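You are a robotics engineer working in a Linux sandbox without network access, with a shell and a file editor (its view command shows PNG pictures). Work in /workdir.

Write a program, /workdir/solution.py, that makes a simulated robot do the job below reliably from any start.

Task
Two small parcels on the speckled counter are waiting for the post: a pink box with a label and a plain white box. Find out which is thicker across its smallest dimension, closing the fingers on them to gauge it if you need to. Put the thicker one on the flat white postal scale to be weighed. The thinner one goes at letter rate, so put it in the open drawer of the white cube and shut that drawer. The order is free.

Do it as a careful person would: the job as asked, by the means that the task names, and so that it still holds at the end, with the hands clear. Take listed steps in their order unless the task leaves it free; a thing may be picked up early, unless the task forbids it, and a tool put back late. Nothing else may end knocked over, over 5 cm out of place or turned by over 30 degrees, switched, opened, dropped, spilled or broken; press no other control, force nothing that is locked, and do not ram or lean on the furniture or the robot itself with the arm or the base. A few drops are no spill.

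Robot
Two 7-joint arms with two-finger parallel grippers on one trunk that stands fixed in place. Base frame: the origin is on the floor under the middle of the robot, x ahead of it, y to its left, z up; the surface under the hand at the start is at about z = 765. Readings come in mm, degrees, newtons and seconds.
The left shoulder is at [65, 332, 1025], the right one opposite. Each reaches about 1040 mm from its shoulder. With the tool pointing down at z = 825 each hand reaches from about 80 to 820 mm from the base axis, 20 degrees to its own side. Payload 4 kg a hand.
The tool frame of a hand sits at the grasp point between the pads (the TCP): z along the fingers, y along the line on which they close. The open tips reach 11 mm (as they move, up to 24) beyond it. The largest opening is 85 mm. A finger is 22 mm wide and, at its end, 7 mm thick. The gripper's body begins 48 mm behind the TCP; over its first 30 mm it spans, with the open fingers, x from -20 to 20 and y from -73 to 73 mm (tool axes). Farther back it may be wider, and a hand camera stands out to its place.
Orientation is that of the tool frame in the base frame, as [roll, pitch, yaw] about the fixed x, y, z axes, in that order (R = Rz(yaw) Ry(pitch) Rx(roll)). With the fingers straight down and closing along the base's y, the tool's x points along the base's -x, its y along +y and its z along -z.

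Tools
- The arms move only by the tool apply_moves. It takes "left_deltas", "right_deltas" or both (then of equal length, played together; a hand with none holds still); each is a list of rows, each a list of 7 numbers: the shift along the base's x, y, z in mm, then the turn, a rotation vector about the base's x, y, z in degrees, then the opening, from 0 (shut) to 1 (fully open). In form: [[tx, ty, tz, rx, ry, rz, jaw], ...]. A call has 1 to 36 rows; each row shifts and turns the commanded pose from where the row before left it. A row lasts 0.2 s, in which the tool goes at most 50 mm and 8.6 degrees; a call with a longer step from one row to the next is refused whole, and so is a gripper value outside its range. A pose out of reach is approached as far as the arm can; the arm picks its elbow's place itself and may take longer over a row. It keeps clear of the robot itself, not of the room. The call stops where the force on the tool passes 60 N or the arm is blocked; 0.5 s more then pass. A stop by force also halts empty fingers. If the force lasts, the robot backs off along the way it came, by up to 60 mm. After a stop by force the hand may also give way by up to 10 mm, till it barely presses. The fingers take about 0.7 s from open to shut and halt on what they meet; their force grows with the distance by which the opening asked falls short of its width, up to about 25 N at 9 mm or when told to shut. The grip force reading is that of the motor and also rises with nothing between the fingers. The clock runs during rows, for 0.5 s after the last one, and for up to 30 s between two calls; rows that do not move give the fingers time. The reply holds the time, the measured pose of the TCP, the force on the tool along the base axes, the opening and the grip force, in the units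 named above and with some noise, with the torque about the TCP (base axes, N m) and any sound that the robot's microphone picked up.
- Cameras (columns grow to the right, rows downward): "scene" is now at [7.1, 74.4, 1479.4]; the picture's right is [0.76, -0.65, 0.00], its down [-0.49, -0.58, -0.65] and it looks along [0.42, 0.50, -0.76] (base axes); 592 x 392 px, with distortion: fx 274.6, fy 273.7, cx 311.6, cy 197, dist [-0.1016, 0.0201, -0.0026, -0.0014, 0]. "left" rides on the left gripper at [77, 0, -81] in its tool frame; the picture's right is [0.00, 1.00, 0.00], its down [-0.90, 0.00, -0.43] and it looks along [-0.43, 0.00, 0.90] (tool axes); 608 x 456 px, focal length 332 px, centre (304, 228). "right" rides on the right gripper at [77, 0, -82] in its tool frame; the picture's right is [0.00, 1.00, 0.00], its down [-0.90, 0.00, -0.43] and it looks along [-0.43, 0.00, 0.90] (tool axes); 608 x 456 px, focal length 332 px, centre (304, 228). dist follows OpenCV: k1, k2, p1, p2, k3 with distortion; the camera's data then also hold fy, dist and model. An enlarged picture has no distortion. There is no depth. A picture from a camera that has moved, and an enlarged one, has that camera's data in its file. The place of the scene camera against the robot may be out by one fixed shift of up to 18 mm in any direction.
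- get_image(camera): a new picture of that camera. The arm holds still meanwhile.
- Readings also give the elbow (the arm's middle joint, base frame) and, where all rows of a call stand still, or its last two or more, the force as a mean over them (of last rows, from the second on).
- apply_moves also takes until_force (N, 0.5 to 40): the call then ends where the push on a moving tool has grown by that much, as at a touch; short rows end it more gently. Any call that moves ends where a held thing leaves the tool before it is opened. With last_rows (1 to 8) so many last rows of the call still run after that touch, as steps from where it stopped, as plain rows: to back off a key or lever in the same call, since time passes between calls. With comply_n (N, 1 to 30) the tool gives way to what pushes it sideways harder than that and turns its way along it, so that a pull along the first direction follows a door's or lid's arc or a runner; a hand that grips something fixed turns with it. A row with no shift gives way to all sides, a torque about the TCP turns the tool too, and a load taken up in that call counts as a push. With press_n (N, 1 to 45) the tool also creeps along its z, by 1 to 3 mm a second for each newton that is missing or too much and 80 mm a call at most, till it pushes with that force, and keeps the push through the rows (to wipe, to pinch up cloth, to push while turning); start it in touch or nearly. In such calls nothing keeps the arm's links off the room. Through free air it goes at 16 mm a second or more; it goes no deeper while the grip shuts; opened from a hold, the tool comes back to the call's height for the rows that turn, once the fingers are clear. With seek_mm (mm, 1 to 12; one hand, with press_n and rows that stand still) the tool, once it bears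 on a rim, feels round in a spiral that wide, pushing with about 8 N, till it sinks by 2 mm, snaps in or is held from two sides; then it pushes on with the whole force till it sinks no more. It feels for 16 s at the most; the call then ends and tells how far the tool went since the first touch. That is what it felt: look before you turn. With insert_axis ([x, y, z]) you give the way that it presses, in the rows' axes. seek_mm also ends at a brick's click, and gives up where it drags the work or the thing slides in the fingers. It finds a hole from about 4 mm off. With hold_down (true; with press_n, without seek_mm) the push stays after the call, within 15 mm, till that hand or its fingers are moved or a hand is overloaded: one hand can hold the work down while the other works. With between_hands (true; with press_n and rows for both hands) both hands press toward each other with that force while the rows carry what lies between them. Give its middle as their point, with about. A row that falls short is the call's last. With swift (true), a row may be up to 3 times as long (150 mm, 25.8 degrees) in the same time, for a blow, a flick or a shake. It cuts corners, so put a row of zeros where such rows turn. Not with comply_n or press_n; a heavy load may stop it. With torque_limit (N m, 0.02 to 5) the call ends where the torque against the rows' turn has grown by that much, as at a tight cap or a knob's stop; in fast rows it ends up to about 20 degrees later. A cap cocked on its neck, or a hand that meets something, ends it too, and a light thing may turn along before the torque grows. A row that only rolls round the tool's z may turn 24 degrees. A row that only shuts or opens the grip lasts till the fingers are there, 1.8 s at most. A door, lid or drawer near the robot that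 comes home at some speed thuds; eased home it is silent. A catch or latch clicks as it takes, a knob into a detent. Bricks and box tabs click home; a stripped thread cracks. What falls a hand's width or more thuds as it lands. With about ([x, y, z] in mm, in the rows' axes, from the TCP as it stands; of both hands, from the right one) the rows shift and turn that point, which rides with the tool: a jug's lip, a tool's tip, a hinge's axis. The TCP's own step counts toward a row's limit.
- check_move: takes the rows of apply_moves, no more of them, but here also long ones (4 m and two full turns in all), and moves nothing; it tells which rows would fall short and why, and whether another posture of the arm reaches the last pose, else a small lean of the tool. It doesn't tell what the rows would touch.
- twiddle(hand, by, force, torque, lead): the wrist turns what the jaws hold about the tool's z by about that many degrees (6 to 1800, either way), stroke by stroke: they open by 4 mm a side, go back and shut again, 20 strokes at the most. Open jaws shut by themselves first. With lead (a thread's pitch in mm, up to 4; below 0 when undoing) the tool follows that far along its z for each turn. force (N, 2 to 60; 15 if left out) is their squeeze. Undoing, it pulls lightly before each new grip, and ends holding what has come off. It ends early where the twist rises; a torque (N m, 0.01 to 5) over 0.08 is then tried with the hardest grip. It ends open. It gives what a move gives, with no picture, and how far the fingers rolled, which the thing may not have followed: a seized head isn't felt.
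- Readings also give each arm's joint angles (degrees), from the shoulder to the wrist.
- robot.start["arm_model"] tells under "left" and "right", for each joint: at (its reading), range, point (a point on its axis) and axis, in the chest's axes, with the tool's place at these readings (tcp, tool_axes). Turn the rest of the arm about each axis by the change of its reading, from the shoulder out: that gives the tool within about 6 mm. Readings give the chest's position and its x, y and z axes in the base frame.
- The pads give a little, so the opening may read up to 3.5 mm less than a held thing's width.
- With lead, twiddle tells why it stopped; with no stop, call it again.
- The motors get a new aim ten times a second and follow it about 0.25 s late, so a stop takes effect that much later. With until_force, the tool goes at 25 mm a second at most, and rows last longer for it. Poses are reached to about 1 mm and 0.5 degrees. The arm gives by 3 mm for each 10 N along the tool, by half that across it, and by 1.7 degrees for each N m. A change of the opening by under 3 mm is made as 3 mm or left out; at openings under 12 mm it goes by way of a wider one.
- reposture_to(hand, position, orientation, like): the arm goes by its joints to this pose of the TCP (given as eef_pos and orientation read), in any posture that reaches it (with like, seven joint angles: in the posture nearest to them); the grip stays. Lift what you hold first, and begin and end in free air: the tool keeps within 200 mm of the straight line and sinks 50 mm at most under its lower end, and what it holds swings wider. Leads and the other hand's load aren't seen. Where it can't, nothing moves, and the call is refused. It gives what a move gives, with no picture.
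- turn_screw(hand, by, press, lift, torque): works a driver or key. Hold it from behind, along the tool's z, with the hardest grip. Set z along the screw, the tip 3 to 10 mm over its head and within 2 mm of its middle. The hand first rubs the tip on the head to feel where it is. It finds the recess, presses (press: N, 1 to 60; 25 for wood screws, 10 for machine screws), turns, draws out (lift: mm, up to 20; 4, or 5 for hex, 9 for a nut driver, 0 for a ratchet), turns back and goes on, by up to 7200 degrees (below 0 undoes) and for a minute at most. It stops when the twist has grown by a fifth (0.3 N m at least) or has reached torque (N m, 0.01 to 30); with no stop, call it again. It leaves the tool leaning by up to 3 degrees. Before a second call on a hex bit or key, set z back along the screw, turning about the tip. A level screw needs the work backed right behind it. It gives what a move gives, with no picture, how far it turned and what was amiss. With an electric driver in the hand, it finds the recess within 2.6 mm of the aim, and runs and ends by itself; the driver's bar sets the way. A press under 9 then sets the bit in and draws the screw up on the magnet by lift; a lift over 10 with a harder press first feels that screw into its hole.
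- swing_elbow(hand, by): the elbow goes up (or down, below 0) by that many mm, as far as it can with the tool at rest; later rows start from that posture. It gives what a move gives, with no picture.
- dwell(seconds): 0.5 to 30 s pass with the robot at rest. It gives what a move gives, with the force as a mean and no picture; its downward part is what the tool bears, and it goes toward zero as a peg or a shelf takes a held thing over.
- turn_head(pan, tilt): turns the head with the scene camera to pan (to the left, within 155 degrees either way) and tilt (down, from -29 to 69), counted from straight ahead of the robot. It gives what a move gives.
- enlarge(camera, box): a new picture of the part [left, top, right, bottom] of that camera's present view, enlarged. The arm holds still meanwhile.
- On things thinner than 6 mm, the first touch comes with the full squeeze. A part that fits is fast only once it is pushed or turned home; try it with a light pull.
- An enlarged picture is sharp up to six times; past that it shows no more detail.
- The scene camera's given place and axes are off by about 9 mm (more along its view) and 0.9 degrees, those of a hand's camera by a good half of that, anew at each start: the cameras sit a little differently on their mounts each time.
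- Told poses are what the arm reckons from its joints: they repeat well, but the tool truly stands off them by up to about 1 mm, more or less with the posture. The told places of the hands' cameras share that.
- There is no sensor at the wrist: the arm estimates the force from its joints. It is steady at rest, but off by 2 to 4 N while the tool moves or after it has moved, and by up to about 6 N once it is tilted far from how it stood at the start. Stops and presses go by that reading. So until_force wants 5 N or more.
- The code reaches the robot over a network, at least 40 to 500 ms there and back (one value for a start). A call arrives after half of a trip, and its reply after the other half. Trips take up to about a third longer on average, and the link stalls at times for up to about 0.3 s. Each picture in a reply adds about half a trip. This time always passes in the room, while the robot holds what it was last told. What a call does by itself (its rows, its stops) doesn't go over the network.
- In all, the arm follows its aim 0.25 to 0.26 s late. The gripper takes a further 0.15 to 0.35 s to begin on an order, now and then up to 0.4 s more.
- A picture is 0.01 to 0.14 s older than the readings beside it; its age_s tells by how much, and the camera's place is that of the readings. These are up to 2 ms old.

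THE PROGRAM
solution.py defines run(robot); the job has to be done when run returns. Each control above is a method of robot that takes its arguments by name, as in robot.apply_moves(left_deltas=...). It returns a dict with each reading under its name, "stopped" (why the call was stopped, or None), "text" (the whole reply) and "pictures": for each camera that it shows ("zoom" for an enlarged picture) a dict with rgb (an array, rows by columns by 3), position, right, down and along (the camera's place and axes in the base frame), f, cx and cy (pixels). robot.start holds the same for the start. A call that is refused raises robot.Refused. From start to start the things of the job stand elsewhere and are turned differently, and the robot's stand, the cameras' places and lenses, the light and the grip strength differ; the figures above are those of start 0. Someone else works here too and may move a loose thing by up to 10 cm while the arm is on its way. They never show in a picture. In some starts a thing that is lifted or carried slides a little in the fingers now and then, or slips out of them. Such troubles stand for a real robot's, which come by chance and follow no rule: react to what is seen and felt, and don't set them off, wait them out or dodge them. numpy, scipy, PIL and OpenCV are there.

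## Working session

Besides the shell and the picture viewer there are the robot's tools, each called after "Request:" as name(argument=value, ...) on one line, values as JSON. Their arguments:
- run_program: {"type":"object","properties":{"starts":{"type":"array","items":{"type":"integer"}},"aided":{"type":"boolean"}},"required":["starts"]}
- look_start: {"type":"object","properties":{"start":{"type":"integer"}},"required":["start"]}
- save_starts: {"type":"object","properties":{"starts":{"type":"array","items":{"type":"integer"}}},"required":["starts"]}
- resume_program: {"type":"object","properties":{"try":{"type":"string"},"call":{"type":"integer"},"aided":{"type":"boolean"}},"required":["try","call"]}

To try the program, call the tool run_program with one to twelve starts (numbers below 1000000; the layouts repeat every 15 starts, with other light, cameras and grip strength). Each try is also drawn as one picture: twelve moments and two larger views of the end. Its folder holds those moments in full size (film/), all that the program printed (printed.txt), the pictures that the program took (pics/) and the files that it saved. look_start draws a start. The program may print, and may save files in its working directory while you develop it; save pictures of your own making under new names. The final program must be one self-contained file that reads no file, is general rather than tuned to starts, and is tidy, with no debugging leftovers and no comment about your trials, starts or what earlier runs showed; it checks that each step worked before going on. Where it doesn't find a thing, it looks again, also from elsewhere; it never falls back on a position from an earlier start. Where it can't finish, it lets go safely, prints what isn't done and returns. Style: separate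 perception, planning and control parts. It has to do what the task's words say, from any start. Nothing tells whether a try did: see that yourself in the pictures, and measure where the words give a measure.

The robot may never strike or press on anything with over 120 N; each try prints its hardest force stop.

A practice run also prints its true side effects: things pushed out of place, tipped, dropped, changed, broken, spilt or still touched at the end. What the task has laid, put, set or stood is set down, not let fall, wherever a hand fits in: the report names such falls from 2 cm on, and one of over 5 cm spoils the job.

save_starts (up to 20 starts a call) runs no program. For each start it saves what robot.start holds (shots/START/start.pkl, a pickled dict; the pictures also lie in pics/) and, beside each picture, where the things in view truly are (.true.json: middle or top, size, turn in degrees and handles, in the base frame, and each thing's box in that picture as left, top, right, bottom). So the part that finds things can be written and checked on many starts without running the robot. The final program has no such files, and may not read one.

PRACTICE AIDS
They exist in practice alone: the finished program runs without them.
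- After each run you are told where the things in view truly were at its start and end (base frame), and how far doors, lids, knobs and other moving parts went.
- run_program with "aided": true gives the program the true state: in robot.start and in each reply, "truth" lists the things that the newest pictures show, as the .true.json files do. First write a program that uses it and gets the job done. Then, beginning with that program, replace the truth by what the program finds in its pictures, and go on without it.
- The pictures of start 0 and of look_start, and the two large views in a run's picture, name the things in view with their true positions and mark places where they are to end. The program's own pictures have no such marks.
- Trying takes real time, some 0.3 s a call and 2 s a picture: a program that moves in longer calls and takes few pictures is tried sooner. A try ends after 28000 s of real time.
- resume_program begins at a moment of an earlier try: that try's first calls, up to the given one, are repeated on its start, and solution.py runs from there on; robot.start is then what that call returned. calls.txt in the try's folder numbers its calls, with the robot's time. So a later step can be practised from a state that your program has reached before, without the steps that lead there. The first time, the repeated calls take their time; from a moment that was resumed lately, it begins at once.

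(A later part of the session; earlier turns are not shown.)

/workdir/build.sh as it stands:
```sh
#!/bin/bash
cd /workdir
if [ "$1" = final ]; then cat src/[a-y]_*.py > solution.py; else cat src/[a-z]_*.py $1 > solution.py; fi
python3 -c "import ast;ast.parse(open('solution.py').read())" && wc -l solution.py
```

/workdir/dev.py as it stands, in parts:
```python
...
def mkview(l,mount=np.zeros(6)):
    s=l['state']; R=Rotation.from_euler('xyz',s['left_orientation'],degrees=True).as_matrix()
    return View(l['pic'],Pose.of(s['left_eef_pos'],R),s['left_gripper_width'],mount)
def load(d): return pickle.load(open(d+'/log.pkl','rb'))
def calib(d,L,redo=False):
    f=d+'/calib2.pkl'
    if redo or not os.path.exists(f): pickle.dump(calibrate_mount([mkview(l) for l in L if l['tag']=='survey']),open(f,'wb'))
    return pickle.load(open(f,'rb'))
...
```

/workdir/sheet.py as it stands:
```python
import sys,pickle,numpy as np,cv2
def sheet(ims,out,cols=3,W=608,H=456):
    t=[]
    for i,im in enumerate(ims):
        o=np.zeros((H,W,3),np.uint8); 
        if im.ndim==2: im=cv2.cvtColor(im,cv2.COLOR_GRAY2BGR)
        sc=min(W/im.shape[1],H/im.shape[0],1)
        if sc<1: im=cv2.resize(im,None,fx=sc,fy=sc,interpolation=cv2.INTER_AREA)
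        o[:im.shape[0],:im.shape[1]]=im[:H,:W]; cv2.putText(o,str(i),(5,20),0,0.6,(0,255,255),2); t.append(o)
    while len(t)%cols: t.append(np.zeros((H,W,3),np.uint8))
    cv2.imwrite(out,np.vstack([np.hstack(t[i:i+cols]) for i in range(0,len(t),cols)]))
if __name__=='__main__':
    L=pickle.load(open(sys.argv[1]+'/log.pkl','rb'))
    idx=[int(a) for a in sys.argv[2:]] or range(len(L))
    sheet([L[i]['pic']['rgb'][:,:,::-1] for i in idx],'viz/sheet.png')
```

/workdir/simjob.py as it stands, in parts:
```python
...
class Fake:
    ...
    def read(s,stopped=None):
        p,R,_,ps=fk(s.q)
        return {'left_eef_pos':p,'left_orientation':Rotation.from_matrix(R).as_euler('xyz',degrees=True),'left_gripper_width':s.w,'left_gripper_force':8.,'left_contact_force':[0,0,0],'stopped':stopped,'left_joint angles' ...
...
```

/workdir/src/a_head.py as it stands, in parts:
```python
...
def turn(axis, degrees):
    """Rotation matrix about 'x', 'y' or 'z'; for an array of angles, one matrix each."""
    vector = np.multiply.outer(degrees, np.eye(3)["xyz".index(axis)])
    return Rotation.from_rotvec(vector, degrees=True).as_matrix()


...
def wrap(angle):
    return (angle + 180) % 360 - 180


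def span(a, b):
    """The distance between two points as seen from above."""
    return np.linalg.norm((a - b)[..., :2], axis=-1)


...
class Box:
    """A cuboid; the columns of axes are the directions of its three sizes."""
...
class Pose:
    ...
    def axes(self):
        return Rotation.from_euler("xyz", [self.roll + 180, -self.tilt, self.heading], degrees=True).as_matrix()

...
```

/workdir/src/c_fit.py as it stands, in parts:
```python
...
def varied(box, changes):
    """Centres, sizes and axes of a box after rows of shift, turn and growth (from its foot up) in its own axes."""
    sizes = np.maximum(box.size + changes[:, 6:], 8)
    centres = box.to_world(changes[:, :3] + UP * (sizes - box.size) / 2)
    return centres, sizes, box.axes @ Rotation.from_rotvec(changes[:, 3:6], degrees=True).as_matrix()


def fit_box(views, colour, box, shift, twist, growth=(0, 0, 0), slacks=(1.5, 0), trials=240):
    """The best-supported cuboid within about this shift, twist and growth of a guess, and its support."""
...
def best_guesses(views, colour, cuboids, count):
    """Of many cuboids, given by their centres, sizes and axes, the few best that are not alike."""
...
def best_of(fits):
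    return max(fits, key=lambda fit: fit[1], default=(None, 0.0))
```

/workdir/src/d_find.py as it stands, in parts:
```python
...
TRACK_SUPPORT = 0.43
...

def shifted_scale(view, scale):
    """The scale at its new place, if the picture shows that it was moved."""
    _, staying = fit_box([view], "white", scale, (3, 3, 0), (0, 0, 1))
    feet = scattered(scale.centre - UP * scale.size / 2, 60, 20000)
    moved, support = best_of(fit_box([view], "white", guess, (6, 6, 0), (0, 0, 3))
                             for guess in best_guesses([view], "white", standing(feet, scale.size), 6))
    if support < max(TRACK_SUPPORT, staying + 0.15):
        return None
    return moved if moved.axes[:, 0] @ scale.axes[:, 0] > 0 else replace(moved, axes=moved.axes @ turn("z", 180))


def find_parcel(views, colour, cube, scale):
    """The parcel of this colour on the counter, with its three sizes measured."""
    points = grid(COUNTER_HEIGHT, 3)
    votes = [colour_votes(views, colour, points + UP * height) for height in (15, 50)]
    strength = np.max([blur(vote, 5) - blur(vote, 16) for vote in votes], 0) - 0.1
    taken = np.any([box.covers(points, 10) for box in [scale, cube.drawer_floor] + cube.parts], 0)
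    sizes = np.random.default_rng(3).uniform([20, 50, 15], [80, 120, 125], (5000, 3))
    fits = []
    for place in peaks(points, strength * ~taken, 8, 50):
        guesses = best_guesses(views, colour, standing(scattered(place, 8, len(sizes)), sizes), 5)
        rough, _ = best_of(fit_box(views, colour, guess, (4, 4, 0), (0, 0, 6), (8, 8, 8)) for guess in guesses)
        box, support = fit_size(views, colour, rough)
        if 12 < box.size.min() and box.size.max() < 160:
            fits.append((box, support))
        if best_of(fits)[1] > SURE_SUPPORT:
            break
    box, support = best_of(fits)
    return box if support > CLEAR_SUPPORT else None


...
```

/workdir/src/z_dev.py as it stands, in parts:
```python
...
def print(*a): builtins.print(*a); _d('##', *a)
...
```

View /workdir/runs/020_start13/film.png

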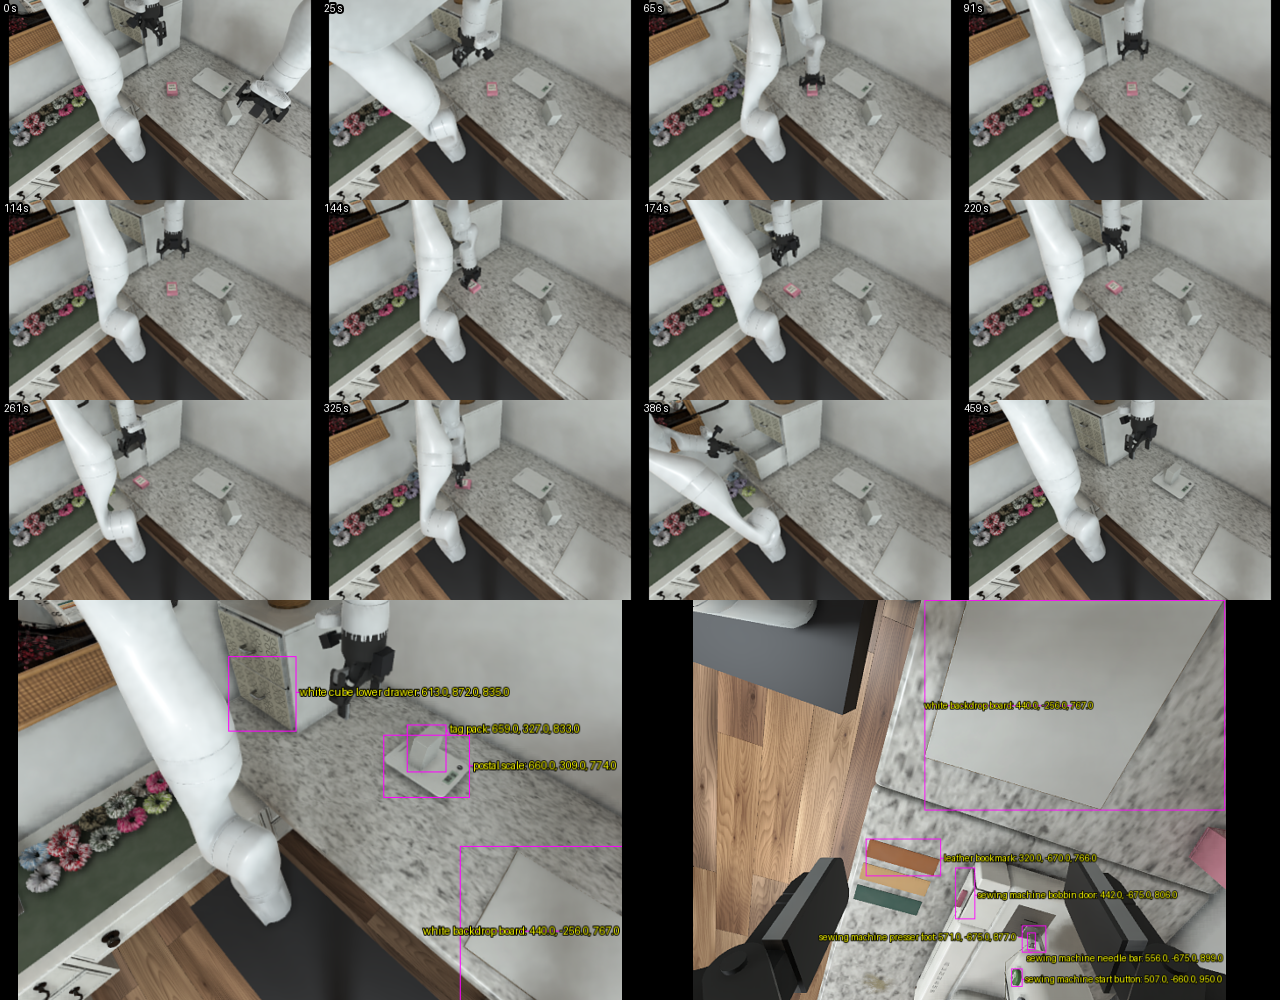

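```bash
cd /workdir && python3 - <<'E'
import glob,pickle,re
for d in sorted(glob.glob('runs/019_*')+glob.glob('runs/020_*'),key=lambda d:int(d.split('start')[1])):
    L=pickle.load(open(d+'/log.pkl','rb'))
    last=None
    for i,e in enumerate(L):
        for t in e['truth'] or []:
            if t['name']=='clip box': last=(i,len(L),e['tag'],t['centre'],t['yaw'],t['tilt'],t['foot_top_z'])
    print(d[5:],last)
E
python3 slips.py 019; python3 slips.py 020
```

```text
019_start0 (18, 19, 'confirm', [629.0, 767.0, 798.0], 180.0, 0, [786.0, 811.0])
019_start1 (29, 30, 'confirm', [576.0, 765.0, 798.0], 0.0, 0, [786.0, 811.0])
019_start2 (18, 19, 'confirm', [579.0, 767.0, 798.0], 0.0, 0, [786.0, 811.0])
019_start3 (19, 20, 'confirm', [579.0, 819.0, 798.0], -180.0, 0, [786.0, 811.0])
019_start4 (18, 19, 'confirm', [578.0, 715.0, 798.0], 0.0, 0, [786.0, 811.0])
019_start5 (27, 28, 'confirm', [528.0, 716.0, 798.0], 0.0, 0, [786.0, 811.0])
019_start6 (27, 28, 'confirm', [579.0, 720.0, 798.0], 0.0, 0, [786.0, 811.0])
019_start7 (18, 19, 'confirm', [527.0, 767.0, 798.0], -180.0, 0, [786.0, 811.0])
020_start8 (18, 19, 'confirm', [529.0, 816.0, 798.0], 0.0, 0, [786.0, 811.0])
020_start9 (18, 19, 'confirm', [578.0, 817.0, 798.0], 0.0, 0, [786.0, 811.0])
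020_start10 (38, 39, 'confirm', [527.0, 764.0, 798.0], 0.0, 0, [786.0, 811.0])
020_start11 (27, 28, 'confirm', [628.0, 767.0, 798.0], 0.0, 0, [786.0, 811.0])
020_start12 (18, 19, 'confirm', [577.0, 766.0, 798.0], 0.0, 0, [786.0, 811.0])
020_start13 (43, 44, 'confirm', [578.0, 818.0, 798.0], -180.0, 0, [786.0, 811.0])
020_start14 (23, 24, 'confirm', [579.0, 768.0, 798.0], 0.0, 0, [786.0, 811.0])
019_start1 pink parcel: it slipped out of the finge | attempt [377.7, 658.5, 991.8] prevF 6.7 F 0.1 held 12s stopped in row 12 
       Box([376.2 625.4 777.1] [60.2 89.7 23.5] yaw=179 tilt=0) t=3.2 s=0.88 err [-2. -2.  0.] true tilt 0
019_start1 pink parcel: it slipped out of the finge | bring [330.6, 547.0, 835.5] prevF 7.2 F 0.1 held 4s stopped in row 8 (
       Box([335.1 558.4 776.6] [60.2 89.7 23.5] yaw=180 tilt=0) t=3.4 s=0.88 err [-2. -2. -0.] true tilt 0
019_start5 pink parcel: it slipped out of the finge | bring [398.0, 405.1, 832.2] prevF 6.7 F 0.0 held 5s stopped in row 7 (
       Box([415.3 398.6 777.1] [60.3 89.4 24. ] yaw=94 tilt=0) t=3.5 s=0.88 err [-2.  2.  0.] true tilt 0
019_start5 white parcel: it slipped out of the fing | attempt [319.5, 238.9, 892.3] prevF 7.3 F 0.1 held 1s stopped in row 3 (
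       Box([317.6 239.2 814.1] [48.7 88.8 98.8] yaw=118 tilt=0) t=3.9 s=0.81 err [-1.  1. -1.] true tilt 0
019_start6 pink parcel: it is not where it was. | pick_up [434.9, 326.9, 818.5] prevF 0.1 F 0.2 held 60s  
       Box([353.3 362.4 777.1] [60.2 89.5 23.8] yaw=102 tilt=0) t=3.0 s=0.86 err [-1. -2.  0.] true tilt 0
019_start6 pink parcel: it slipped out of the finge | bring [373.3, 422.0, 833.1] prevF 6.7 F 0.0 held 5s stopped in row 10 
       Box([371.3 409.4 777.3] [60.2 89.5 23.8] yaw=149 tilt=0) t=3.0 s=0.83 err [-1. -2.  0.] true tilt 0
020_start10 pink parcel: it is not where it was. | pick_up [309.7, 397.3, 818.0] prevF 0.2 F 0.0 held 78s  
       Box([281.8 450.9 776.4] [60.  88.8 24.1] yaw=72 tilt=0) t=4.5 s=0.92 err [-0. -3. -1.] true tilt 0
020_start10 pink parcel: it slipped out of the finge | attempt [328.0, 598.9, 990.6] prevF 7.7 F 0.1 held 16s stopped in row 8 (
       Box([328.4 570.7 776.4] [60.  88.8 24.1] yaw=3 tilt=0) t=4.4 s=0.90 err [-1. -2. -1.] true tilt 0
020_start10 pink parcel: it slipped out of the finge | bring [327.5, 554.9, 831.4] prevF 6.9 F 0.0 held 6s stopped in row 6 (
       Box([327.4 566.1 776.3] [60.  88.8 24.1] yaw=-165 tilt=0) t=3.7 s=0.95 err [-1. -3. -1.] true tilt 0
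020_start10 pink parcel: it slipped out of the finge | bring [327.9, 476.8, 831.9] prevF 8.3 F 0.1 held 10s stopped in row 26 
       Box([327.9 477.3 776.2] [60.  88.8 24.1] yaw=-11 tilt=0) t=4.0 s=0.87 err [-0. -3. -1.] true tilt 0
020_start11 white parcel: it slipped out of the fing | attempt [516.2, 99.4, 893.7] prevF 8.7 F 0.1 held 2s stopped in row 3 (
       Box([518.   89.8 813.7] [47.7 88.7 98.8] yaw=70 tilt=0) t=6.6 s=0.73 err [ 1.  1. -1.] true tilt 0
020_start11 white parcel: it slipped out of the fing | bring [499.9, 328.2, 893.6] prevF 9.5 F 0.0 held 7s stopped in row 17 
       Box([483.3 277.7 814.3] [47.7 88.7 98.8] yaw=89 tilt=0) t=5.1 s=0.77 err [ 1.  1. -1.] true tilt 0
020_start13 pink parcel: it slipped out of the finge | attempt [441.4, 454.2, 832.0] prevF 9.3 F 0.1 held 1s stopped in row 3 (
       Box([441.8 456.  778.5] [59.9 89.9 23.2] yaw=136 tilt=0) t=4.5 s=0.77 err [-1.  0.  2.] true tilt 0
020_start13 pink parcel: it slipped out of the finge | attempt [353.4, 528.1, 998.4] prevF 9.5 F 0.0 held 10s  {'heard': 'thud'}
       Box([351.2 531.1 778.6] [59.9 89.9 23.2] yaw=1 tilt=0) t=4.5 s=0.88 err [-2.  0.  2.] true tilt 0
020_start13 pink parcel: it slipped out of the finge | attempt [378.1, 539.0, 908.4] prevF 9.7 F 0.0 held 7s stopped in row 5 (
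       Box([374.9 538.8 778.7] [59.9 89.9 23.2] yaw=-180 tilt=0) t=4.9 s=0.88 err [-2. -0.  2.] true tilt 0
020_start13 pink parcel: it is not where it was. | pick_up [374.9, 539.3, 818.9] prevF 0.1 F 0.0 held 38s  
       Box([349.4 628.4 777.8] [59.9 89.9 23.2] yaw=179 tilt=0) t=5.3 s=0.86 err [-2.  0.  1.] true tilt 0
020_start13 pink parcel: it slipped out of the finge | bring [353.5, 596.6, 832.0] prevF 8.8 F 0.1 held 6s stopped in row 10 
       Box([349.5 606.6 776. ] [59.9 89.9 23.2] yaw=39 tilt=0) t=4.7 s=0.81 err [-2.  1. -1.] true tilt 0
020_start14 white parcel: it slipped out of the fing | bring [482.4, 135.5, 893.2] prevF 7.7 F 0.1 held 4s stopped in row 7 (
       Box([455.7  86.8 814.3] [48.7 88.2 98.9] yaw=59 tilt=0) t=6.0 s=0.80 err [ 1. -1. -1.] true tilt 0
```

```bash
cd /workdir && cat dev.py; cat env.sh; sed -n 1,40p ev_refind2.py; grep -n "shifted_scale\|track_held\|pic " runs/019_start0/out.txt | tail -12
```

```text
import pickle,glob,time,os,sys
import numpy as np
for _f in sorted(glob.glob('/workdir/src/[a-y]_*.py')): exec(compile(open(_f).read(),_f,'exec'))
from sheet import sheet
RUNS=sorted(glob.glob('/workdir/runs/00[57]_*'),key=lambda d:int(d.split('start')[1]))
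def mkview(l,mount=np.zeros(6)):
    s=l['state']; R=Rotation.from_euler('xyz',s['left_orientation'],degrees=True).as_matrix()
    return View(l['pic'],Pose.of(s['left_eef_pos'],R),s['left_gripper_width'],mount)
def load(d): return pickle.load(open(d+'/log.pkl','rb'))
def calib(d,L,redo=False):
    f=d+'/calib2.pkl'
    if redo or not os.path.exists(f): pickle.dump(calibrate_mount([mkview(l) for l in L if l['tag']=='survey']),open(f,'wb'))
    return pickle.load(open(f,'rb'))
def tbox(t): return Box(np.array(t['centre'],float),np.array(t['size'],float),turn('z',t['yaw']))
def draw(v,boxes,col=(0,255,0),im=None):
    if im is None:
        im=np.ascontiguousarray((255*(v.rgb[:,:,::-1]/255)**.8).astype(np.uint8))
    for b in boxes:
        p=v.project(b.corners)
        for i,j in BOX_EDGES: cv2.line(im,tuple(np.clip(p[i]*8,-1e5,1e5).astype(int).tolist()),tuple(np.clip(p[j]*8,-1e5,1e5).astype(int).tolist()),col,1,cv2.LINE_AA,3)
    return im
np.set_printoptions(precision=1,suppress=True,linewidth=200)
export OMP_NUM_THREADS=1 OPENBLAS_NUM_THREADS=1 MALLOC_TRIM_THRESHOLD_=1000000000 MALLOC_MMAP_THRESHOLD_=1000000000
from dev import *
import re
from multiprocessing import Pool
def cases(d):
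    txt=open(d+'/out.txt').read()
    num=lambda s: np.array([float(x) for x in s.split()])
    m=re.search(r'find_cube -> Cube\(\[(.*?)\] (\S+) (\S+)\)',txt); cube=Cube(num(m[1]),float(m[2]),float(m[3]))
    bx=lambda m: Box(num(m[0]),num(m[1]),turn('z',float(m[2])))
    scale=bx(re.findall(r'find_scale -> Box\(\[(.*?)\] \[(.*?)\] yaw=(\S+)',txt)[-1])
    ps=re.findall(r'  find_parcel -> Box\(\[(.*?)\] \[(.*?)\] yaw=(\S+)',txt)[-2:]
    scene=Scene(cube,scale,dict(zip(('pink','white'),map(bx,ps))))
    if d.endswith('014_start4'): scene.parcels['white']=replace(scene.parcels['white'],size=scene.parcels['white'].size-[2.6,0,0])
    out=[];group=[];colour=None
    for l in txt.splitlines():
        m=re.match(r'## Setback with the (\w+)',l)
        if m: colour=m[1]; group=[]
        m=re.match(r'\d+ pic (\d+) (\w+)',l)
        if m: group=group+[int(m[1])] if m[2]=='views_from' else []
        if 'refind_parcel ->' in l:
            out.append((d,colour,group[-7:] if len(group)>=7 else group[-3:],l.strip()[17:])); group=[]
    return scene,out
def work(d):
    scene,cs=cases(d); L=load(d); m=calib(d,L); res=[]
    for _,colour,group,old in cs:
        if colour is None: continue
        views=[mkview(L[i],m) for i in group]
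        name={'pink':'clip box','white':'tag pack'}[colour]
        t=[t for i in group for t in L[i]['truth'] or [] if t['name']==name]
        near=np.mean([v.hand.position for v in views],0); rad=600 if len(views)>3 else 220
        t0=time.process_time(); global last
        b=refind_parcel(views,colour,scene,near,rad)
        s=box_support(views,colour,b.centre[None],b.size[None],b.axes[None],0)[0] if b else 0
        if t: msg=f"err {np.linalg.norm(b.centre-t[0]['centre']):.1f} tilt {b.tilt:.0f}/{t[0]['tilt']} s={s:.2f}" if b else f"MISS tilt {t[0]['tilt']} at {t[0]['centre']}"
        else: msg='FALSE? '+str(b.centre) if b else 'absent'
        res.append(f"{d[-11:]} {colour} {group[0]}+{len(group)} {msg} t={time.process_time()-t0:.0f} old={'None' if old.startswith('None') else 'ok'} {old[-6:]}")
        print(res[-1],flush=True)
    return res
if __name__=='__main__':
    ds=sorted(d for p in sys.argv[1:] for d in glob.glob('/workdir/runs/'+p))
    with Pool(2) as p: p.map(work,ds,1)
64:48 pic 12 confirm
76:58 pic 13 views_from
83:62 pic 14 approach
95:73 pic 15 check_held
96:  track_held -> Box([ 0.5  1.9 34.2] [48.5 88.1 98.6] yaw=90 tilt=0) t=0.5 s=0.51
100:75 pic 16 check_held
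101:  track_held -> Box([ 0.6  2.1 35. ] [48.5 88.1 98.6] yaw=90 tilt=1) t=0.4 s=0.46
102:  shifted_scale -> None t=0.6 s=0.61
106:78 pic 17 check_held
107:  track_held -> Box([ 1.6  2.2 34.4] [48.5 88.1 98.6] yaw=90 tilt=1) t=0.5 s=0.51
111:82 pic 18 confirm
113:  shifted_scale -> None t=0.6 s=0.79
```

```bash
cd /workdir && grep -l "white parcel: it slipped" runs/*/out.txt | wc -l; grep -c "white parcel: it slipped" runs/*/out.txt | grep -v ":0"; grep -h "too wide" runs/*/out.txt | sort | uniq -c; grep -l "too wide" runs/*/out.txt; grep -c "white parcel: it is not where" runs/*/out.txt | grep -v ":0"; nproc
```

```text
15
runs/008_start0/out.txt:1
runs/008_start1/out.txt:1
runs/009_start11/out.txt:2
runs/009_start3/out.txt:1
runs/009_start6/out.txt:1
runs/011_start0/out.txt:1
runs/013_start1/out.txt:1
runs/013_start13/out.txt:1
runs/013_start5/out.txt:1
runs/014_start4/out.txt:1
runs/014_start6/out.txt:1
runs/018_start6/out.txt:1
runs/019_start5/out.txt:1
runs/020_start11/out.txt:2
runs/020_start14/out.txt:1
      2 ## Not done: putting the white parcel on the scale (it lies so that it is too wide for the fingers).
runs/010_start22/out.txt
runs/014_start0/out.txt
runs/010_start8/out.txt:1
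runs/014_start4/out.txt:4
2
```

```bash
cd /workdir && grep -n "##\|refind" runs/010_start22/out.txt | tail -12; echo; grep -n "##\|refind" runs/014_start0/out.txt | tail -12; cat test_drop.py | head -50
```

```text
22:## Thickness: pink 24 mm, white 49 mm.
32:## Setback with the pink parcel: it is not where it was.
41:  refind_parcel -> Box([440.3 373.3 776.4] [60.1 89.6 24.3] yaw=91 tilt=0) t=5.4 s=0.92
65:## test drop pink at -113
67:## Setback with the pink parcel: test drop.
76:  refind_parcel -> Box([334.2 773.1 796.8] [60.1 89.6 24.3] yaw=-177 tilt=0) t=6.3 s=0.89
102:## The pink parcel is in the drawer.
112:## The drawer is shut.
136:## test drop white at -105
138:## Setback with the white parcel: test drop.
147:  refind_parcel -> Box([444.9 415.  789.2] [88.2 98.9 49. ] yaw=27 tilt=0) t=7.9 s=0.80
149:## Not done: putting the white parcel on the scale (it lies so that it is too wide for the fingers).

49:## Setback with the white parcel: test drop.
61:  refind_parcel -> Box([597.9 422.6 825.3] [48.7 88.  99.1] yaw=92 tilt=19) t=5.7 s=0.88
86:## test drop row 3, pan x 710
87:## Setback with the white parcel: test drop.
99:  refind_parcel -> Box([627.8 426.  830.1] [48.7 88.  99.1] yaw=-0 tilt=0) t=9.8 s=0.74
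124:## test drop row 1, pan x 710
125:## Setback with the white parcel: test drop.
137:  refind_parcel -> Box([582.6 425.8 823. ] [48.7 88.  99.1] yaw=88 tilt=14) t=7.2 s=0.79
162:## test drop row 2, pan x 710
163:## Setback with the white parcel: test drop.
175:  refind_parcel -> Box([537.  430.1 789.3] [88.  99.1 48.7] yaw=88 tilt=0) t=8.0 s=0.84
177:## Not done: putting the white parcel on the scale (it lies so that it is too wide for the fingers).


# ---- test only: lets each parcel go once at an awkward spot ----
import os
_rng = np.random.default_rng(int.from_bytes(os.urandom(4), 'little'))
_dropped = set()
_room_to = Job.has_room_to
def _test(self, goal, place):
    c = self.colour
    if c == 'pink' and c not in _dropped and not place.surface.covers(self.arm.pose.position):
        _dropped.add(c)
        if c == 'pink':
            off = _rng.uniform(-165, -110)
            spot = goal.shifted([0, self.scene.cube.origin[1] + off - goal.position[1], 0])
            if _rng.random() < .4: spot = replace(spot, heading=spot.heading - _rng.uniform(50, 90), position=spot.position - [20, 0, 0])
        else:
            off = _rng.uniform(-108, -78)
            spot = goal.shifted([off, 0, 0])
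        self.arm.move([spot], CAREFUL)
        _d(f'## test drop {c} at {off:.0f}')
        self.arm.set_opening(self.arm.width + 6)
        raise Setback('test drop')
    return _room_to(self, goal, place)
Job.has_room_to = _test
```

```bash
cd /workdir && source env.sh && cat > ev_scale.py <<'E'
from dev import *
import re
from multiprocessing import Pool
def work(d):
    txt=open(d+'/out.txt').read(); L=load(d); m=calib(d,L)
    num=lambda s: np.array([float(x) for x in s.split()])
    bx=lambda m: Box(num(m[0]),num(m[1]),turn('z',float(m[2])))
    scale=bx(re.findall(r'find_scale -> Box\(\[(.*?)\] \[(.*?)\] yaw=(\S+)',txt)[-1])
    rng=np.random.default_rng(int(d.split('start')[1])); out=[]
    for i,e in enumerate(L):
        fits=e.get('fits',[])
        if not any(f[0]=='shifted_scale' for f in fits): continue
        p=[f for f in fits if f[0].startswith('track') and f[1]]
        if not p: continue
        v=replace(mkview(e,m),blinds=(Box(*p[0][1]),))
        res=[]
        for dist in (15,40,70,100):
            sh=turn('z',rng.uniform(0,360))@[dist,0,0]
            wrong=Box(scale.centre+sh,scale.size,scale.axes@turn('z',rng.uniform(-10,10)))
            r=shifted_scale(v,wrong)
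            res.append('None' if r is None else f'{span(r.centre,scale.centre):.0f}/{wrap(r.yaw-scale.yaw):.0f}')
        out.append(f"{e['tag']}:{' '.join(res)}")
    print(d[-11:],' | '.join(out),flush=True)
if __name__=='__main__':
    with Pool(2) as p: p.map(work,sorted(glob.glob('/workdir/runs/019_*')+glob.glob('/workdir/runs/020_*')),1)
E
timeout 550 python3 ev_scale.py
```

```text
/019_start0 check_held:2/0 2/0 36/90 36/90 | confirm:2/0 2/0 2/0 2/0
/019_start1 check_held:1/-0 1/-0 1/-0 1/-0 | confirm:1/-0 1/-0 1/-0 1/-0
/019_start2 check_held:1/0 1/0 1/0 1/0 | confirm:1/-0 1/-0 1/-0 1/-0
/019_start3 check_held:None 0/0 25/-90 0/0 | confirm:1/0 1/0 1/0 1/0
/019_start4 check_held:36/90 36/-90 1/0 1/0 | confirm:1/0 1/0 1/0 196/-90
/019_start5 check_held:0/0 32/-90 32/-90 29/-90 | confirm:1/0 1/0 1/0 198/90
/019_start7 check_held:1/-0 1/-0 1/-0 1/-0 | confirm:None 1/-0 1/-0 1/-0
/019_start6 check_held:35/-90 1/-0 35/90 35/-90 | confirm:1/-0 1/-0 1/-0 1/-0
020_start11 check_held:None 0/-0 0/-0 0/-0 | confirm:0/-0 0/-0 0/-0 0/-0
020_start10 check_held:None 1/0 1/0 48/90 | confirm:1/-0 1/-0 18/-0 1/-0
020_start13 check_held:1/0 1/0 1/0 32/-90 | confirm:1/-0 1/-0 1/-0 1/-0
020_start12 check_held:0/-0 0/-0 0/-0 0/-0 | confirm:1/-0 1/-0 196/-90 1/-0
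020_start14 check_held:None 25/90 27/90 29/90 | confirm:0/-0 0/-0 0/-0 0/-0
/020_start8 check_held:1/-0 1/-0 1/-0 1/-0 | confirm:1/-0 1/-0 1/-0 1/-0
/020_start9 check_held:None 1/0 1/0 31/90 | confirm:1/-0 1/-0 1/-0 196/90
```

```bash
cd /workdir && source env.sh && cat edit.py && python3 - <<'E'
import re
p='src/d_find.py'; s=open(p).read()
a=s.index('def shifted_scale'); b=s.index('def find_parcel')
s=s[:a]+'''def shifted_scale(view, scale):
    """The scale at its new place, if the picture shows that it was moved."""
    _, staying = fit_box([view], "white", scale, (3, 3, 0), (0, 0, 1))
    changes = np.random.default_rng(5).normal(0, (60, 60, 0, 0, 0, 7, 0, 0, 0), (20000, 9))
    moved, support = best_of(fit_box([view], "white", guess, (6, 6, 0), (0, 0, 3))
                             for guess in best_guesses([view], "white", varied(scale, changes), 6))
    return moved if support > max(TRACK_SUPPORT, staying + 0.15) else None


'''+s[b:]
open(p,'w').write(s)
E
sed -i 's/for dist in (15,40,70,100):/for dist in (0,15,40,70,100):/; s/rng.uniform(-10,10)/rng.uniform(-5,5)*(dist>0)/' ev_scale.py; timeout 550 python3 ev_scale.py
```

```text
import os; os.chdir('/workdir')
def sub(path, old, new, count=1):
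    s=open(path).read()
    assert s.count(old)>=1, (path, old)
    open(path,'w').write(s.replace(old,new,count))
def between(path, start, end, new):
    s=open(path).read()
    i=s.index(start); j=s.index(end,i) if end else len(s)
    open(path,'w').write(s[:i]+new+s[j:])
/019_start0 check_held:None 2/0 None 2/0 2/0 | confirm:None None 2/0 2/0 2/0
/019_start1 check_held:None None 1/-0 1/-0 1/-0 | confirm:None 1/-0 1/-0 1/-0 1/-0
/019_start2 check_held:None None 1/0 1/0 1/0 | confirm:None 1/-0 1/-0 1/-0 1/-0
/019_start3 check_held:None 0/0 0/0 0/0 0/0 | confirm:None 1/0 1/0 1/0 1/0
/019_start4 check_held:None None 1/0 1/0 1/0 | confirm:None None 1/0 173/0 1/0
/019_start5 check_held:None 0/0 0/0 0/0 0/0 | confirm:None 1/0 1/0 1/0 1/0
/019_start6 check_held:None None 1/-0 1/-0 1/-0 | confirm:None None 1/-0 1/-0 1/-0
/019_start7 check_held:None None 1/-0 1/-0 1/-0 | confirm:None 1/-0 1/-0 1/-0 1/-0
020_start10 check_held:None None 1/0 1/0 1/-0 | confirm:None None 1/-0 1/-0 1/-0
020_start11 check_held:None 0/-0 0/-0 0/-0 0/-0 | confirm:None 0/-0 0/-0 0/-0 0/-0
020_start12 check_held:None None 0/-0 0/-0 0/-0 | confirm:None 1/-0 1/-0 1/-0 1/-0
020_start13 check_held:None None 1/0 1/0 1/0 | confirm:None None 1/-0 1/-0 1/-0
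020_start14 check_held:None 0/0 0/0 0/0 0/0 | confirm:None None 0/-0 0/-0 0/-0
/020_start8 check_held:None None 1/-0 1/0 1/-0 | confirm:None 1/-0 1/-0 1/-0 1/-0
/020_start9 check_held:None 1/0 1/0 1/0 1/0 | confirm:None None 1/-0 1/-0 1/-0
```

```bash
cd /workdir && ./build.sh final && awk 'length>120{print FILENAME": "FNR}' solution.py; python3 - <<'E'
import ast,re
s=open('/workdir/solution.py').read(); t=ast.parse(s)
names=set()
for n in ast.walk(t):
    if isinstance(n,(ast.FunctionDef,ast.ClassDef)): names.add(n.name)
    if isinstance(n,ast.Name) and isinstance(n.ctx,ast.Store): names.add(n.id)
    if isinstance(n,ast.alias): names.add(n.asname or n.name)
    if isinstance(n,ast.arg): names.add(n.arg)
print([n for n in names if len(re.findall(r'\b'+n+r'\b',s))<2])
# unused locals / args per function
for f in ast.walk(t):
    if isinstance(f,ast.FunctionDef):
        st={n.id for n in ast.walk(f) if isinstance(n,ast.Name) and isinstance(n.ctx,ast.Store)}|{a.arg for a in f.args.args}
        ld={n.id for n in ast.walk(f) if isinstance(n,ast.Name) and isinstance(n.ctx,ast.Load)}
        u=st-ld-{'_','self'}
        if u: print(f.name,u)
E
grep -n -i "truth\|open(\|pickle\|debug\|trial\b\|start [0-9]\|todo" solution.py; grep -n "#" solution.py | grep -v "====" | cut -c1-170
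```

```text
1623 solution.py
['run']
19:# Geometry
174:# Known shapes: the hand and the furniture. Their places come from the pictures.
178:TRAVEL_HEIGHT = COUNTER_HEIGHT + 240  # the fingers pass over the drawer, the forearm under the lamp
181:MAX_TWIST, MAX_BEND = 150.0, 104.0  # of the wrist
184:SCALE_PAN = Box.between((-73, 73), (-52, 88), (0, 9.5))  # in the scale's frame, whose display is towards -y
196:    forearm = pose.axes.T @ turn("z", bearing(to_wrist)) @ [np.sin(dip), 0, np.cos(dip)]  # in the tool frame
211:            + [Box.between((-20, 20), (-knuckle, knuckle), (-46, -92)),  # linkage
212:               Box.between((-38, 38), (-38, 38), (-92, -260)),           # body
213:               Box.between((-48, 48), (-48, 48), (-260, -360)),          # wrist joint
214:               Box.between((38, 99), (-15, 15), (-77, -125)),            # camera on its stalk
215:               Box.between((38, 78), (-48, 48), (-133, -162)),           # housing above the camera
216:               Box.between((-55, -38), (-15, 15), (-80, -120))])         # block opposite the camera
258:        return self.boxes(((face, face + 11), (-148, 148), (14, 170)),                       # drawer front
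259:                          ((face - 31, face), (-35, 35), (85, 99)),                          # its handle
260:                          ((face, -160), (-144, -self.HALF_INSIDE), (14, self.RIM)),         # drawer sides
262:                          ((-160, 160), (-162, -148), (0, 346)),                             # sides of the case
264:                          ((self.FRONT, 160), (-150, 150), (174, 346)),                      # upper drawer
265:                          ((self.FRONT - 31, self.FRONT), (-35, 35), (245, 259)),            # its handle
266:                          ((-182, 160), (-179, 162), (346, 800)),                            # things on top
267:                          ((-420, 160), (118, 400), (285, 800)))                             # basket on the wall
314:# Perception: pictures and their calibration
335:    mount: np.ndarray  # the camera's mounting error in its own frame: shift and rotation vector
336:    blinds: tuple = ()  # boxes that block the sight
481:# Perception: fitting shapes to pictures. Support is about 0 for nothing and towards 1 for a clear sight of the shape.
610:# Perception: finding the things of the job. Each function returns None for what it does not see clearly.
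773:# Planning: hand poses and the ways between them. Each function returns None where it finds no room.
778:GRASP_DEPTH, DEEPEST_GRASP = 16.0, 36.0  # of the TCP under a parcel's top
779:CARRY_HEIGHT = COUNTER_HEIGHT + 45  # of a carried parcel's foot: low, yet it may slide in the fingers
788:SURVEY_CHANGES = [((0, 0, 0), 1.0), ((0, -35, -50), 0.8), ((-50, -10, -70), 0.6)]  # a shift, and a share of the heading
841:    if max(abs(start.tilt), abs(goal.tilt)) > 30:  # turning at a slant would swing the wrist past the shoulder
929:        closing = np.cross(min(up, side, key=box.extent), back)  # the camera is on top when the hand is lowest
1003:    spots: list                # each a cost, a point for the parcel's middle and a heading for the hand
1004:    rim: float                 # the height at which the parcel's foot comes in over the place
1005:    way_in: np.ndarray = None  # from over a spot to where the parcel waits before it comes in
1097:# Control: the robot's calls
1101:FAST, CAREFUL, SLOW, CREEP = 36.0, 16.0, 5.0, 2.0  # mm a row
1102:TAP = 0.35     # mm by which each tap of the fingers closes further than the one before
1103:SQUEEZE = 3.4  # mm by which the opening asked falls short of a parcel's width: firm, yet light for a carton
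1228:# The job
1234:DOUBT = 6.0  # mm: a smaller difference in thickness than this is not trusted from afar
1245:        self.colour = None  # of the parcel that is being dealt with
1246:        self.held = None    # that parcel in the tool frame, its first axis across the fingers, its third to go up
1247:        self.label = None   # where the label faces, once the pink parcel may have tumbled
1257:    # Getting about and looking
1344:    # Taking a parcel
1409:    # Putting it down
1525:    # The steps
```

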